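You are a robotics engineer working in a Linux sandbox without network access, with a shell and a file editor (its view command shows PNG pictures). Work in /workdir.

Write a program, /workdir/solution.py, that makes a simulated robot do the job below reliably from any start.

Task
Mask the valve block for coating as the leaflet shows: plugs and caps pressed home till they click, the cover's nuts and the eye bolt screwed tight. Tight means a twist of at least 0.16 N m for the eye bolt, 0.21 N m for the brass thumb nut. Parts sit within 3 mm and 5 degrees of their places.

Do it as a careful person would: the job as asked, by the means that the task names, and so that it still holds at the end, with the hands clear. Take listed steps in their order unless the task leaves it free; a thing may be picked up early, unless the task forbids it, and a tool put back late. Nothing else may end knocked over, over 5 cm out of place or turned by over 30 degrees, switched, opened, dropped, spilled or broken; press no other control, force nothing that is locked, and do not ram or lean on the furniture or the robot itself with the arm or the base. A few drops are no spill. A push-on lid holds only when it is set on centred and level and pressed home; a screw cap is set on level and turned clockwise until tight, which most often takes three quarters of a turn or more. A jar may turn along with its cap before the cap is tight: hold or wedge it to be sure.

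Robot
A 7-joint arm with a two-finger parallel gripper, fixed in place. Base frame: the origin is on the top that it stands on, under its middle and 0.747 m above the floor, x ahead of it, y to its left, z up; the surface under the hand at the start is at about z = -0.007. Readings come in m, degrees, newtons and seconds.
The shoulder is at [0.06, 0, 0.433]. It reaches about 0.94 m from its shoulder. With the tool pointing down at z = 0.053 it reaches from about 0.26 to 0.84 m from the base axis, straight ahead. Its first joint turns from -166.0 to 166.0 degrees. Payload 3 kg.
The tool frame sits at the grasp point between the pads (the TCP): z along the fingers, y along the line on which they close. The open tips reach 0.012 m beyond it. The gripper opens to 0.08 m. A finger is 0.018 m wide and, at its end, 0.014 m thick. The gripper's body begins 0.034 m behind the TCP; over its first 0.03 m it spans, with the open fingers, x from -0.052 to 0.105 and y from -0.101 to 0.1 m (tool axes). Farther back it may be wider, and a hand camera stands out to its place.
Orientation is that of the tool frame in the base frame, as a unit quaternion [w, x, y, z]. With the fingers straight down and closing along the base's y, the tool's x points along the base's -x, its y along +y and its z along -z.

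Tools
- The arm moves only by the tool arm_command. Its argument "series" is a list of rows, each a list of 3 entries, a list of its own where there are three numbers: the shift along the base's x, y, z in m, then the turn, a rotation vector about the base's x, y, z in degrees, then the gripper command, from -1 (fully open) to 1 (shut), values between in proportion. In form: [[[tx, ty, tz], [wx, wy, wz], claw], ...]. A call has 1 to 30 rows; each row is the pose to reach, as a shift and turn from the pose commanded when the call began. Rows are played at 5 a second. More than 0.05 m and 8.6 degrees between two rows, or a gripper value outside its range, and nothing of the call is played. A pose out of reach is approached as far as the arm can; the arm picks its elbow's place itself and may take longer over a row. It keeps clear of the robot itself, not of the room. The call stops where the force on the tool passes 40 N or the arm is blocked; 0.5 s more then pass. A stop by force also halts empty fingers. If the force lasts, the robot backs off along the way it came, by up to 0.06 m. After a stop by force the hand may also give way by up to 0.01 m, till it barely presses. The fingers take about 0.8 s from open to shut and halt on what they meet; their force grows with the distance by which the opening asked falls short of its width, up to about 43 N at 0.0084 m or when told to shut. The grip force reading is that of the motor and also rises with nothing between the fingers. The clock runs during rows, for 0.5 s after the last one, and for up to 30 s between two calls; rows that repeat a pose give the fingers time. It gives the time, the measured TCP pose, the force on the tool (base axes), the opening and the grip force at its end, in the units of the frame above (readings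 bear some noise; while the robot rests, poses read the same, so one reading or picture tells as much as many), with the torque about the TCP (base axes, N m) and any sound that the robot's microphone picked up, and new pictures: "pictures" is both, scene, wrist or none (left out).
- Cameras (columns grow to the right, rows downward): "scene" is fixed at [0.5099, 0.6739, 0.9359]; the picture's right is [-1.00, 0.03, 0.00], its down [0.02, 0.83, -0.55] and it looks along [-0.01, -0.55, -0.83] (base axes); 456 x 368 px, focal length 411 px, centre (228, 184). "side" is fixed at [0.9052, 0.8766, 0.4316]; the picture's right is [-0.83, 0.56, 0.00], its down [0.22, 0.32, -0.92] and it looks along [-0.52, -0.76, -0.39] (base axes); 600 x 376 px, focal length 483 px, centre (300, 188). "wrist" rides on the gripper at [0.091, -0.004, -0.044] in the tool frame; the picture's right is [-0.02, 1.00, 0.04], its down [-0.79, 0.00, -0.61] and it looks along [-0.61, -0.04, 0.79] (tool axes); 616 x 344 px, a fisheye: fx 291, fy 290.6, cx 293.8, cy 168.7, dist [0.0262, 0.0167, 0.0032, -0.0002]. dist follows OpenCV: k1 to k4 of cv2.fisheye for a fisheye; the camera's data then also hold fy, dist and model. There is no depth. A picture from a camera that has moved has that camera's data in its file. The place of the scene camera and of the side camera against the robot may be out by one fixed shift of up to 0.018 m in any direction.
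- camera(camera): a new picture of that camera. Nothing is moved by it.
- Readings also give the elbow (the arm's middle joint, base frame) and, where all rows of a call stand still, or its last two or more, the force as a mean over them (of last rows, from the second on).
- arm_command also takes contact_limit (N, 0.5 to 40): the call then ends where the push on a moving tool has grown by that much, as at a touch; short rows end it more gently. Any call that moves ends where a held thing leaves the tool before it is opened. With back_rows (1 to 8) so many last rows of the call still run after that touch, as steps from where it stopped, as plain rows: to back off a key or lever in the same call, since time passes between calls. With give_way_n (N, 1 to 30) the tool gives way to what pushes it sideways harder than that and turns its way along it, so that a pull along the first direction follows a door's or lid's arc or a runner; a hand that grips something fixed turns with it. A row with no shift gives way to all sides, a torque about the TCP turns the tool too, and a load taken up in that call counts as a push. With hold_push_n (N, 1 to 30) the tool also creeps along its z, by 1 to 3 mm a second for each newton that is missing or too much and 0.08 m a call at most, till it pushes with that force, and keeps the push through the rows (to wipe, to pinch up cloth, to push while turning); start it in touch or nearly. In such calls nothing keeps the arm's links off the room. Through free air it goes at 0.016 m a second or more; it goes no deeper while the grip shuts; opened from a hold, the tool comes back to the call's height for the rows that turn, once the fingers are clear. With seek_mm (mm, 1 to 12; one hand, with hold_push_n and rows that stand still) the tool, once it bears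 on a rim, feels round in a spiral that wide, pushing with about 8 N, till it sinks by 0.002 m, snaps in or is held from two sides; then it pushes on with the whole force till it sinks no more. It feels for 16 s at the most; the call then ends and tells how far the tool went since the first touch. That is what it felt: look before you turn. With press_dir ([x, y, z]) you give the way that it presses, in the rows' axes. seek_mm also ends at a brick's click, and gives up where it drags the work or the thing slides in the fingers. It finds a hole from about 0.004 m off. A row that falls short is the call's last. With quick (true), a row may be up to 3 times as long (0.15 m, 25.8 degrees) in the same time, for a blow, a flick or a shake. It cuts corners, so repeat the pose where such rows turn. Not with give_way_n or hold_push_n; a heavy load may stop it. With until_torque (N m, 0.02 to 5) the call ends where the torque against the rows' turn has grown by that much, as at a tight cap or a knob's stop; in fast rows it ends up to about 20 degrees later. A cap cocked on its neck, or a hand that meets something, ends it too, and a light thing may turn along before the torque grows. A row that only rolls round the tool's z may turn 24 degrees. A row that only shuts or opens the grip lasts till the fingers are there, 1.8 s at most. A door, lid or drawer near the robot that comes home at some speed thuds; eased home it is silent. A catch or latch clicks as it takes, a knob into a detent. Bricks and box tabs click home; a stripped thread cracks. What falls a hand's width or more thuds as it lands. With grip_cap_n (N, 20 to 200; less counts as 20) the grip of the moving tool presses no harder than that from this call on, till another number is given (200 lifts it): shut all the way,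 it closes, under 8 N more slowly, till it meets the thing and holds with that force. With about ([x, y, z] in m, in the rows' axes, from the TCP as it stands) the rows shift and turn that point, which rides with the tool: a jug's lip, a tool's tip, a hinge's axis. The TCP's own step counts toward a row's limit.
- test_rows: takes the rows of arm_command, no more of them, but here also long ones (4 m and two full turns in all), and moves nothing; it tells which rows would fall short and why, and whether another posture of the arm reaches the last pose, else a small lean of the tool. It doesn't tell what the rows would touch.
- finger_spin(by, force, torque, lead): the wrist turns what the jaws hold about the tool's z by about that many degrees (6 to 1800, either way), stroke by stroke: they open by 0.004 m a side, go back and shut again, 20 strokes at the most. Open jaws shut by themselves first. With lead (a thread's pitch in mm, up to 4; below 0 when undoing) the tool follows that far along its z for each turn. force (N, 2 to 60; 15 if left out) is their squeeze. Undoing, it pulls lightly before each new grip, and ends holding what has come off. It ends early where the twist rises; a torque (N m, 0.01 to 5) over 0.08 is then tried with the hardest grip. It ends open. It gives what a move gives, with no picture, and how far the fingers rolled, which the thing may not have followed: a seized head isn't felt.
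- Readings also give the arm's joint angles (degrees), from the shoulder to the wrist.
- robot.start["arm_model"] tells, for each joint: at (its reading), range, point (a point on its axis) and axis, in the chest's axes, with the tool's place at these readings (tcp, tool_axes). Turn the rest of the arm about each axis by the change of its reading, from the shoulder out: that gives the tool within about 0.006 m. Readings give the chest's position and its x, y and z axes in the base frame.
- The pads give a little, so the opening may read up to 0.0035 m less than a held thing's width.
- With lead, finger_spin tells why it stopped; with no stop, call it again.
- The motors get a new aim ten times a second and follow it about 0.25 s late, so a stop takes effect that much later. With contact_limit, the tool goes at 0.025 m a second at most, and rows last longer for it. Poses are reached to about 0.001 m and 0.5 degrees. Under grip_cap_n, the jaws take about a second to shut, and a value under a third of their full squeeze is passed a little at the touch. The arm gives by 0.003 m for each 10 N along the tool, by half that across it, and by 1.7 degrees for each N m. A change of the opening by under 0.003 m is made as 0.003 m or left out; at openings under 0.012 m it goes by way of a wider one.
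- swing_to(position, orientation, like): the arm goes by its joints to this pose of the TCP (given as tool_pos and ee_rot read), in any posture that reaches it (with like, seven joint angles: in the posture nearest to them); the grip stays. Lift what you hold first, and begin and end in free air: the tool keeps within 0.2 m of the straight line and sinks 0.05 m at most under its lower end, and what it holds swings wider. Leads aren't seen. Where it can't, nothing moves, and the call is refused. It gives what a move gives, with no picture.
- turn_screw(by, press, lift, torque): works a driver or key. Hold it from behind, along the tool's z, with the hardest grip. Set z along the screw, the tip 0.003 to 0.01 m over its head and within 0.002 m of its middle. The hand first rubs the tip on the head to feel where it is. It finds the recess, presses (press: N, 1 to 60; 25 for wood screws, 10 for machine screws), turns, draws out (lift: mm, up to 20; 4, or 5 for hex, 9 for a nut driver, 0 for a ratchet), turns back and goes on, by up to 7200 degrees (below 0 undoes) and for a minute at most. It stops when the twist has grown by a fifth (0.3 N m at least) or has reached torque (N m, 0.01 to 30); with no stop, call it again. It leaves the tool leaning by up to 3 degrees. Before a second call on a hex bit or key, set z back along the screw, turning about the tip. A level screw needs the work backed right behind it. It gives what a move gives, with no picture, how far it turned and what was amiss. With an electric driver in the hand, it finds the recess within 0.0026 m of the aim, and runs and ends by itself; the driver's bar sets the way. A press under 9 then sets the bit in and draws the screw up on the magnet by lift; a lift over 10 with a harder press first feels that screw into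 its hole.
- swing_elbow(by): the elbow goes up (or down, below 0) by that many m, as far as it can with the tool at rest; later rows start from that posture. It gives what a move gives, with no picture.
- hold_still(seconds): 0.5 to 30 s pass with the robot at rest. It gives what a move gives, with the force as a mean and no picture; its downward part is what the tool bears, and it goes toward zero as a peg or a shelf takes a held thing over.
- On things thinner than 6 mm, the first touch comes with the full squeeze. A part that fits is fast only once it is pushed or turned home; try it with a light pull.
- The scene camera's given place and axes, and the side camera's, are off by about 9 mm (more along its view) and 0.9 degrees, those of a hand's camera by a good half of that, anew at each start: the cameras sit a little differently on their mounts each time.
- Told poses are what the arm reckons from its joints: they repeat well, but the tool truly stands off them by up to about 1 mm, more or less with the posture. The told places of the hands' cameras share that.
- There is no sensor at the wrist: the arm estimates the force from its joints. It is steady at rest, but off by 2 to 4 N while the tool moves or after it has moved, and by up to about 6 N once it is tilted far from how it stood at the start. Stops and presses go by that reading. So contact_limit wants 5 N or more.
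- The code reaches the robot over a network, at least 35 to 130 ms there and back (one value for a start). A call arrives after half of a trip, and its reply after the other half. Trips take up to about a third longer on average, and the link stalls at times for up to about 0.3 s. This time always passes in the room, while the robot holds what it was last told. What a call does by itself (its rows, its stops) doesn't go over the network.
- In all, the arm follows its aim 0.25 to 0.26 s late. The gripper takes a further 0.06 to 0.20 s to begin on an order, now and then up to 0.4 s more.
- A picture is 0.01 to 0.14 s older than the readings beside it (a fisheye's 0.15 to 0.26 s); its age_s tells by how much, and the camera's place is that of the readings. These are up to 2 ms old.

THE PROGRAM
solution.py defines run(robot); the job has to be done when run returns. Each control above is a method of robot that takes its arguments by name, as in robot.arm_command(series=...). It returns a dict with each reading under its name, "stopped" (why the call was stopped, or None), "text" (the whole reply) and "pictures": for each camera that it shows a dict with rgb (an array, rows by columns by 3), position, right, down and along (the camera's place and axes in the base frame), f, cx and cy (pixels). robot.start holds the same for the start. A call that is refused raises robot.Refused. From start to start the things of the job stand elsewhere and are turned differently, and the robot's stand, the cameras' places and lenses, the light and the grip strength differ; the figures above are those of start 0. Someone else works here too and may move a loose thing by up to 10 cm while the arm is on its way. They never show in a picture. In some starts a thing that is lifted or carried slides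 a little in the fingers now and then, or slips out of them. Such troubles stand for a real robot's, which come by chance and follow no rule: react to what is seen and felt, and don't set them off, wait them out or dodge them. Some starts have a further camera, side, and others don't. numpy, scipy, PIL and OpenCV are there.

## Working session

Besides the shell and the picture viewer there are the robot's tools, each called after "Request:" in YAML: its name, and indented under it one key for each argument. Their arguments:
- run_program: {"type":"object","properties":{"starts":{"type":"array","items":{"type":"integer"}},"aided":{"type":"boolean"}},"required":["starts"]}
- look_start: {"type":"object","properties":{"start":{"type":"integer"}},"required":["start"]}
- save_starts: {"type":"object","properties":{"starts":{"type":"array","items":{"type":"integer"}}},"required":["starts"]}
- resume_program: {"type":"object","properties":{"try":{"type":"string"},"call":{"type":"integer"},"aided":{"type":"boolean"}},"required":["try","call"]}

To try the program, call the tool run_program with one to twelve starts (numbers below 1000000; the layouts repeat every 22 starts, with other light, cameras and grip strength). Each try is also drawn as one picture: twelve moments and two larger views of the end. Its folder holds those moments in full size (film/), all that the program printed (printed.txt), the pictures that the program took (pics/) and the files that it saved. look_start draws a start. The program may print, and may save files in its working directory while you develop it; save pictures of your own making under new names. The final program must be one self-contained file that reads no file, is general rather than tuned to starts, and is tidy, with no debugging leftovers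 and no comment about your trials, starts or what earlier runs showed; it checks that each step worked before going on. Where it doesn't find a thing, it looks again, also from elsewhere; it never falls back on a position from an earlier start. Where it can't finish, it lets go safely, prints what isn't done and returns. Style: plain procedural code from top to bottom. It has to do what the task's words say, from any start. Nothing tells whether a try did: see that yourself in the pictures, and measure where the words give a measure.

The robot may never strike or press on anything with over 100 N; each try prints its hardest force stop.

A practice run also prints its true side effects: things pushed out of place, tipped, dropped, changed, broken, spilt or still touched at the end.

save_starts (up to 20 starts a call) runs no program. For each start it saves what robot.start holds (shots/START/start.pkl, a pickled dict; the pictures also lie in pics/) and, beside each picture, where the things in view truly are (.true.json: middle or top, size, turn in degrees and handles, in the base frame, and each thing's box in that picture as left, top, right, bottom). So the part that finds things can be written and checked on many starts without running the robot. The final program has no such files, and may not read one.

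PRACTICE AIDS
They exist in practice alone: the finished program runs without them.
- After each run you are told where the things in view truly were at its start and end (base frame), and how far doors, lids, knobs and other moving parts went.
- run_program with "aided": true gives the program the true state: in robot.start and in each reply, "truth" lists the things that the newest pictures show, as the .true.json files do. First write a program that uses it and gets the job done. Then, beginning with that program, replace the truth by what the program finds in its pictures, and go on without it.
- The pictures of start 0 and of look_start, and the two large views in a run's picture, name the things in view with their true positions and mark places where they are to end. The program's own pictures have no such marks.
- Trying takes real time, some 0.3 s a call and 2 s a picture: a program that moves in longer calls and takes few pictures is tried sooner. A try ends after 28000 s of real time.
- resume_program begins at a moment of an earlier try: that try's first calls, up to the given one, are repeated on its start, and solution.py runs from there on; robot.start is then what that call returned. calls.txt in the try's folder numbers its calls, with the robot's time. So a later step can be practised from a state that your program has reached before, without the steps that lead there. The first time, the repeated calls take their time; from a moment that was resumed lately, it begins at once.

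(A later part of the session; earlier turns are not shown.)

```bash
cd /workdir && sed -n '520,535p;2080,2140p;2240,2377p' solution.py
```

```text
def call(job, control, aim=None, **arguments):
    """Works one control of the robot and takes over its readings; `aim` is the pose that it commands."""
    if job.time > job.deadline:
        raise GiveUp('the time is up')
    try:
        reply = getattr(job.robot, control)(**arguments)
    except job.robot.Refused as refusal:
        raise Trouble(f'the robot refused {control}: {refusal}') from refusal
    take_readings(job, reply)
    job.aim = job.tool if reply['stopped'] or 'hold_push_n' in arguments else job.aim if aim is None else aim
    job.clicked = job.clicked or any(word in str(reply.get('heard')) for word in ('snap', 'click'))
    if 'passed its limit' in str(reply['stopped']):
        job.force_stops += 1
        if job.force_stops == 25:
            raise GiveUp('too many moves have been stopped by force')
    if 'was blocked' in str(reply['stopped']) and control != 'swing_elbow':
def set_in(job, seat):
    """Carries the held part to its seat, lowers it in and lets go."""
    way = way_to_seat(job, job.held, seat, job.in_hand, -LEAST_GAP)
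    if way is None:
        raise Trouble(f'the {seat.kind} cannot be brought to its place in this grip')
    travel(job, way.above, way.q)
    check_held(job)
    depth = job.size * (seat.rim - seat.at[2])
    job.clicked = False
    if seat.kind == 'cap':
        slip_over_stud(job, way.T, depth)
    else:
        feel_into_seat(job, way.T, depth)
    let_go(job, seat)


# ---------------------------------------------------------------- pressing and screwing home

THREAD_PITCH = 0.00125


def check_standing(job, view, part):
    """Makes sure that a view shows the part's colour where its head should be."""
    crop = part_crop(job, view, part.kind, part.at)
    if shows_otherwise(crop, silhouette(crop, shape(job, part.kind)[-1:], part.T) > 0, 0.4):
        part.seat = None
        raise Trouble(f'the {part.kind} is not seen to stand in its place')


def home_pose(job, part):
    return shifted(part.T, UP * (job.block[2, 3] + job.size * ORDER[part.kind][1] - part.T[2, 3]))


def press_home(job, part):
    """Presses on a plug or cap with the shut fingers, harder each time, till it clicks."""
    top = to_base(home_pose(job, part), UP * height_of(job, part.kind))
    heading, pitch = (v.ravel() for v in np.meshgrid(np.arange(0, 360, 15.0), [0, -15, 15, -30]))
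    R = tool_turn(heading, pitch)
    tips = np.c_[0.009 * np.sign(pitch), 0 * pitch, 0 * pitch + TIP]
    way = first(from_overhead(job, part, pose(R, top - np.einsum('nij,nj->ni', R, tips)), 0, np.abs(pitch) / 5))
    if way is None:
        raise Trouble(f'the hand cannot get over the {part.kind}')
    travel(job, way.above, way.q)
    set_fingers(job, 0)
    if job.opening > 0.004:
        job.held, part.seat = part, None
        raise Trouble(f'the {part.kind} has come away on a finger')
    check_standing(job, look(job), part)
    for force in (20, 28, 35):
        if job.clicked:
            break
        approach(job, shifted(way.T, UP * 0.005))
        sink(job, shifted(way.T, -UP * 0.01), force, 0.001)
        rise(job)
    if not job.clicked:
        raise Trouble(f'the {part.kind} does not click home')


def roll(job, way, angle, sinking, **options):
    """Rolls the upright tool clockwise by an angle; gives the reason if it was stopped."""
    start, count = bearing(job.aim[:, 0]), int(abs(angle) / 23) + 1
        stopped = try_twist(job, part, way)
        proofs += ('torque' in stopped) + ('force' in stopped) / 2
        if proofs > 1:
            return True
    return False


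def tighten_eye_bolt(job, part, way):
    """Turns the eye bolt till the twist ends a stroke, and its ring stands so fast that it pries the fingers apart."""
    thickness, angle = np.inf, 180
    for _ in range(45):
        stopped, before, after = stroke(job, part, way, angle)
        thickness = min(thickness, before, after)
        pried = after > thickness + 0.0006
        if (pried and 'torque' in str(stopped)) or after > thickness + 0.002:
            return True
        angle = 25 if pried else 180
    return False


def screw_home(job, part):
    way = way_to_screw(job, part)
    travel(job, way.above, way.q)
    set_fingers(job, way.opening)
    if part.kind == 'nut' and not part.turned:
        check_standing(job, look(job), part)
    approach(job, way.T)
    tight = tighten_nut(job, part, way) if part.kind == 'nut' else tighten_eye_bolt(job, part, way)
    rise(job)
    if not tight:
        raise Trouble(f'the {part.kind} does not come tight')
    if part.turned < 4 * 360:
        raise Trouble(f'the {part.kind} binds before it is down')


# ---------------------------------------------------------------- the job

def difficulty(job, part, seat):
    return min([cost for _, cost in fitting_grasps(job, part, part.T, seat)], default=np.inf)


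def bring_to_seat(job, part):
    """Sets a part into the open seat that is hardest to get at, if need be by way of the easiest."""
    seats = [seat for seat in job.seats if seat.kind == part.kind]
    costs = [difficulty(job, part, seat) for seat in seats]
    stages, lying = [seats[np.argmax(costs)]], tilt_of(part.T) > 20
    if part.kind == 'eye bolt' and lying and difficulty(job, part, PARKING) < np.inf:
        stages.insert(0, PARKING)
    elif min(costs) == np.inf:
        raise Trouble(f'the hand cannot get at the place of the {part.kind}')
    elif max(costs) == np.inf:
        stages = [seats[np.argmin(costs)]] + (stages if lying else [])
    for seat in stages:
        take_for(job, part, seat)
        set_in(job, seat)
    part.failures = part.turned = 0


def fasten(job, part):
    if part.kind in TIGHT:
        screw_home(job, part)
    elif part.kind != 'cover':
        press_home(job, part)
    part.T, job.clicked = home_pose(job, part), False
    job.filled.add(part.seat.hole)
    job.seats.remove(part.seat)


def free_the_hand(job):
    """Gets the hand clear and empty, looks where a part may have fallen, and how things stand on the block."""
    carried, (x, y, _) = job.held, to_local(job.block, job.tool[:3, 3])
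    for _ in range(3):
        try:
            rise(job, max(job.block[2, 3] + 0.07 - job.tool[2, 3], 0.002))
            if job.held and job.opening < 0.004:
                job.parts.remove(job.held)
                job.held = None
            if job.held:
                lay_down(job)
            if carried:
                update_parts(job, overview(job, x, y, UP, 0.3))
            return check_block(job)
        except Trouble as trouble:
            print(f'While freeing the hand: {trouble}.')
            job.failed_postures.append(job.goal)
            carried = None
    raise Trouble('the hand cannot be freed')


def fit_next(job):
    """Fits one more part, of the kind that is next in the order."""
    kind = job.seats[0].kind
    for _ in range(14):
        part = find_part(job, kind)
        try:
            if not part.seat or (part.failures > 1 and not part.turned):
                bring_to_seat(job, part)
            return fasten(job, part)
        except Trouble as trouble:
            print(f'Trying again, since {trouble}.')
            part.failures += 1
            job.failed_postures.append(job.goal)
            free_the_hand(job)
    raise Trouble(f'no try with a {kind} has worked')


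def do_the_job(job):
    try:
        survey(job)
    except Trouble as trouble:
        print(f'Looking over the bench again, since {trouble}.')
        job.failed_postures.append(job.goal)
        survey(job)
    for _ in range(2):
        if room_to_work(job, job.block) < 0.013:
            draw_block(job, lambda block: room_to_work(job, block))
    fit_next(job)
    while job.seats:
        free_the_hand(job)
        fit_next(job)
    put_block_back(job)


def run(robot):
    job = new_job(robot)
    try:
        do_the_job(job)
    except (Trouble, GiveUp) as trouble:
        print(f'Stopped, since {trouble}. Not fitted: {", ".join(seat.kind for seat in job.seats) or "nothing"}.')
    job.deadline = np.inf
    try:
        if job.held:
            lay_down(job)
        elif job.squeeze > 1.5:
            set_fingers(job, job.opening + 0.009)
        rise(job)
    except (Trouble, GiveUp) as trouble:
        print(f'The hand stays where it is, since {trouble}.')
```

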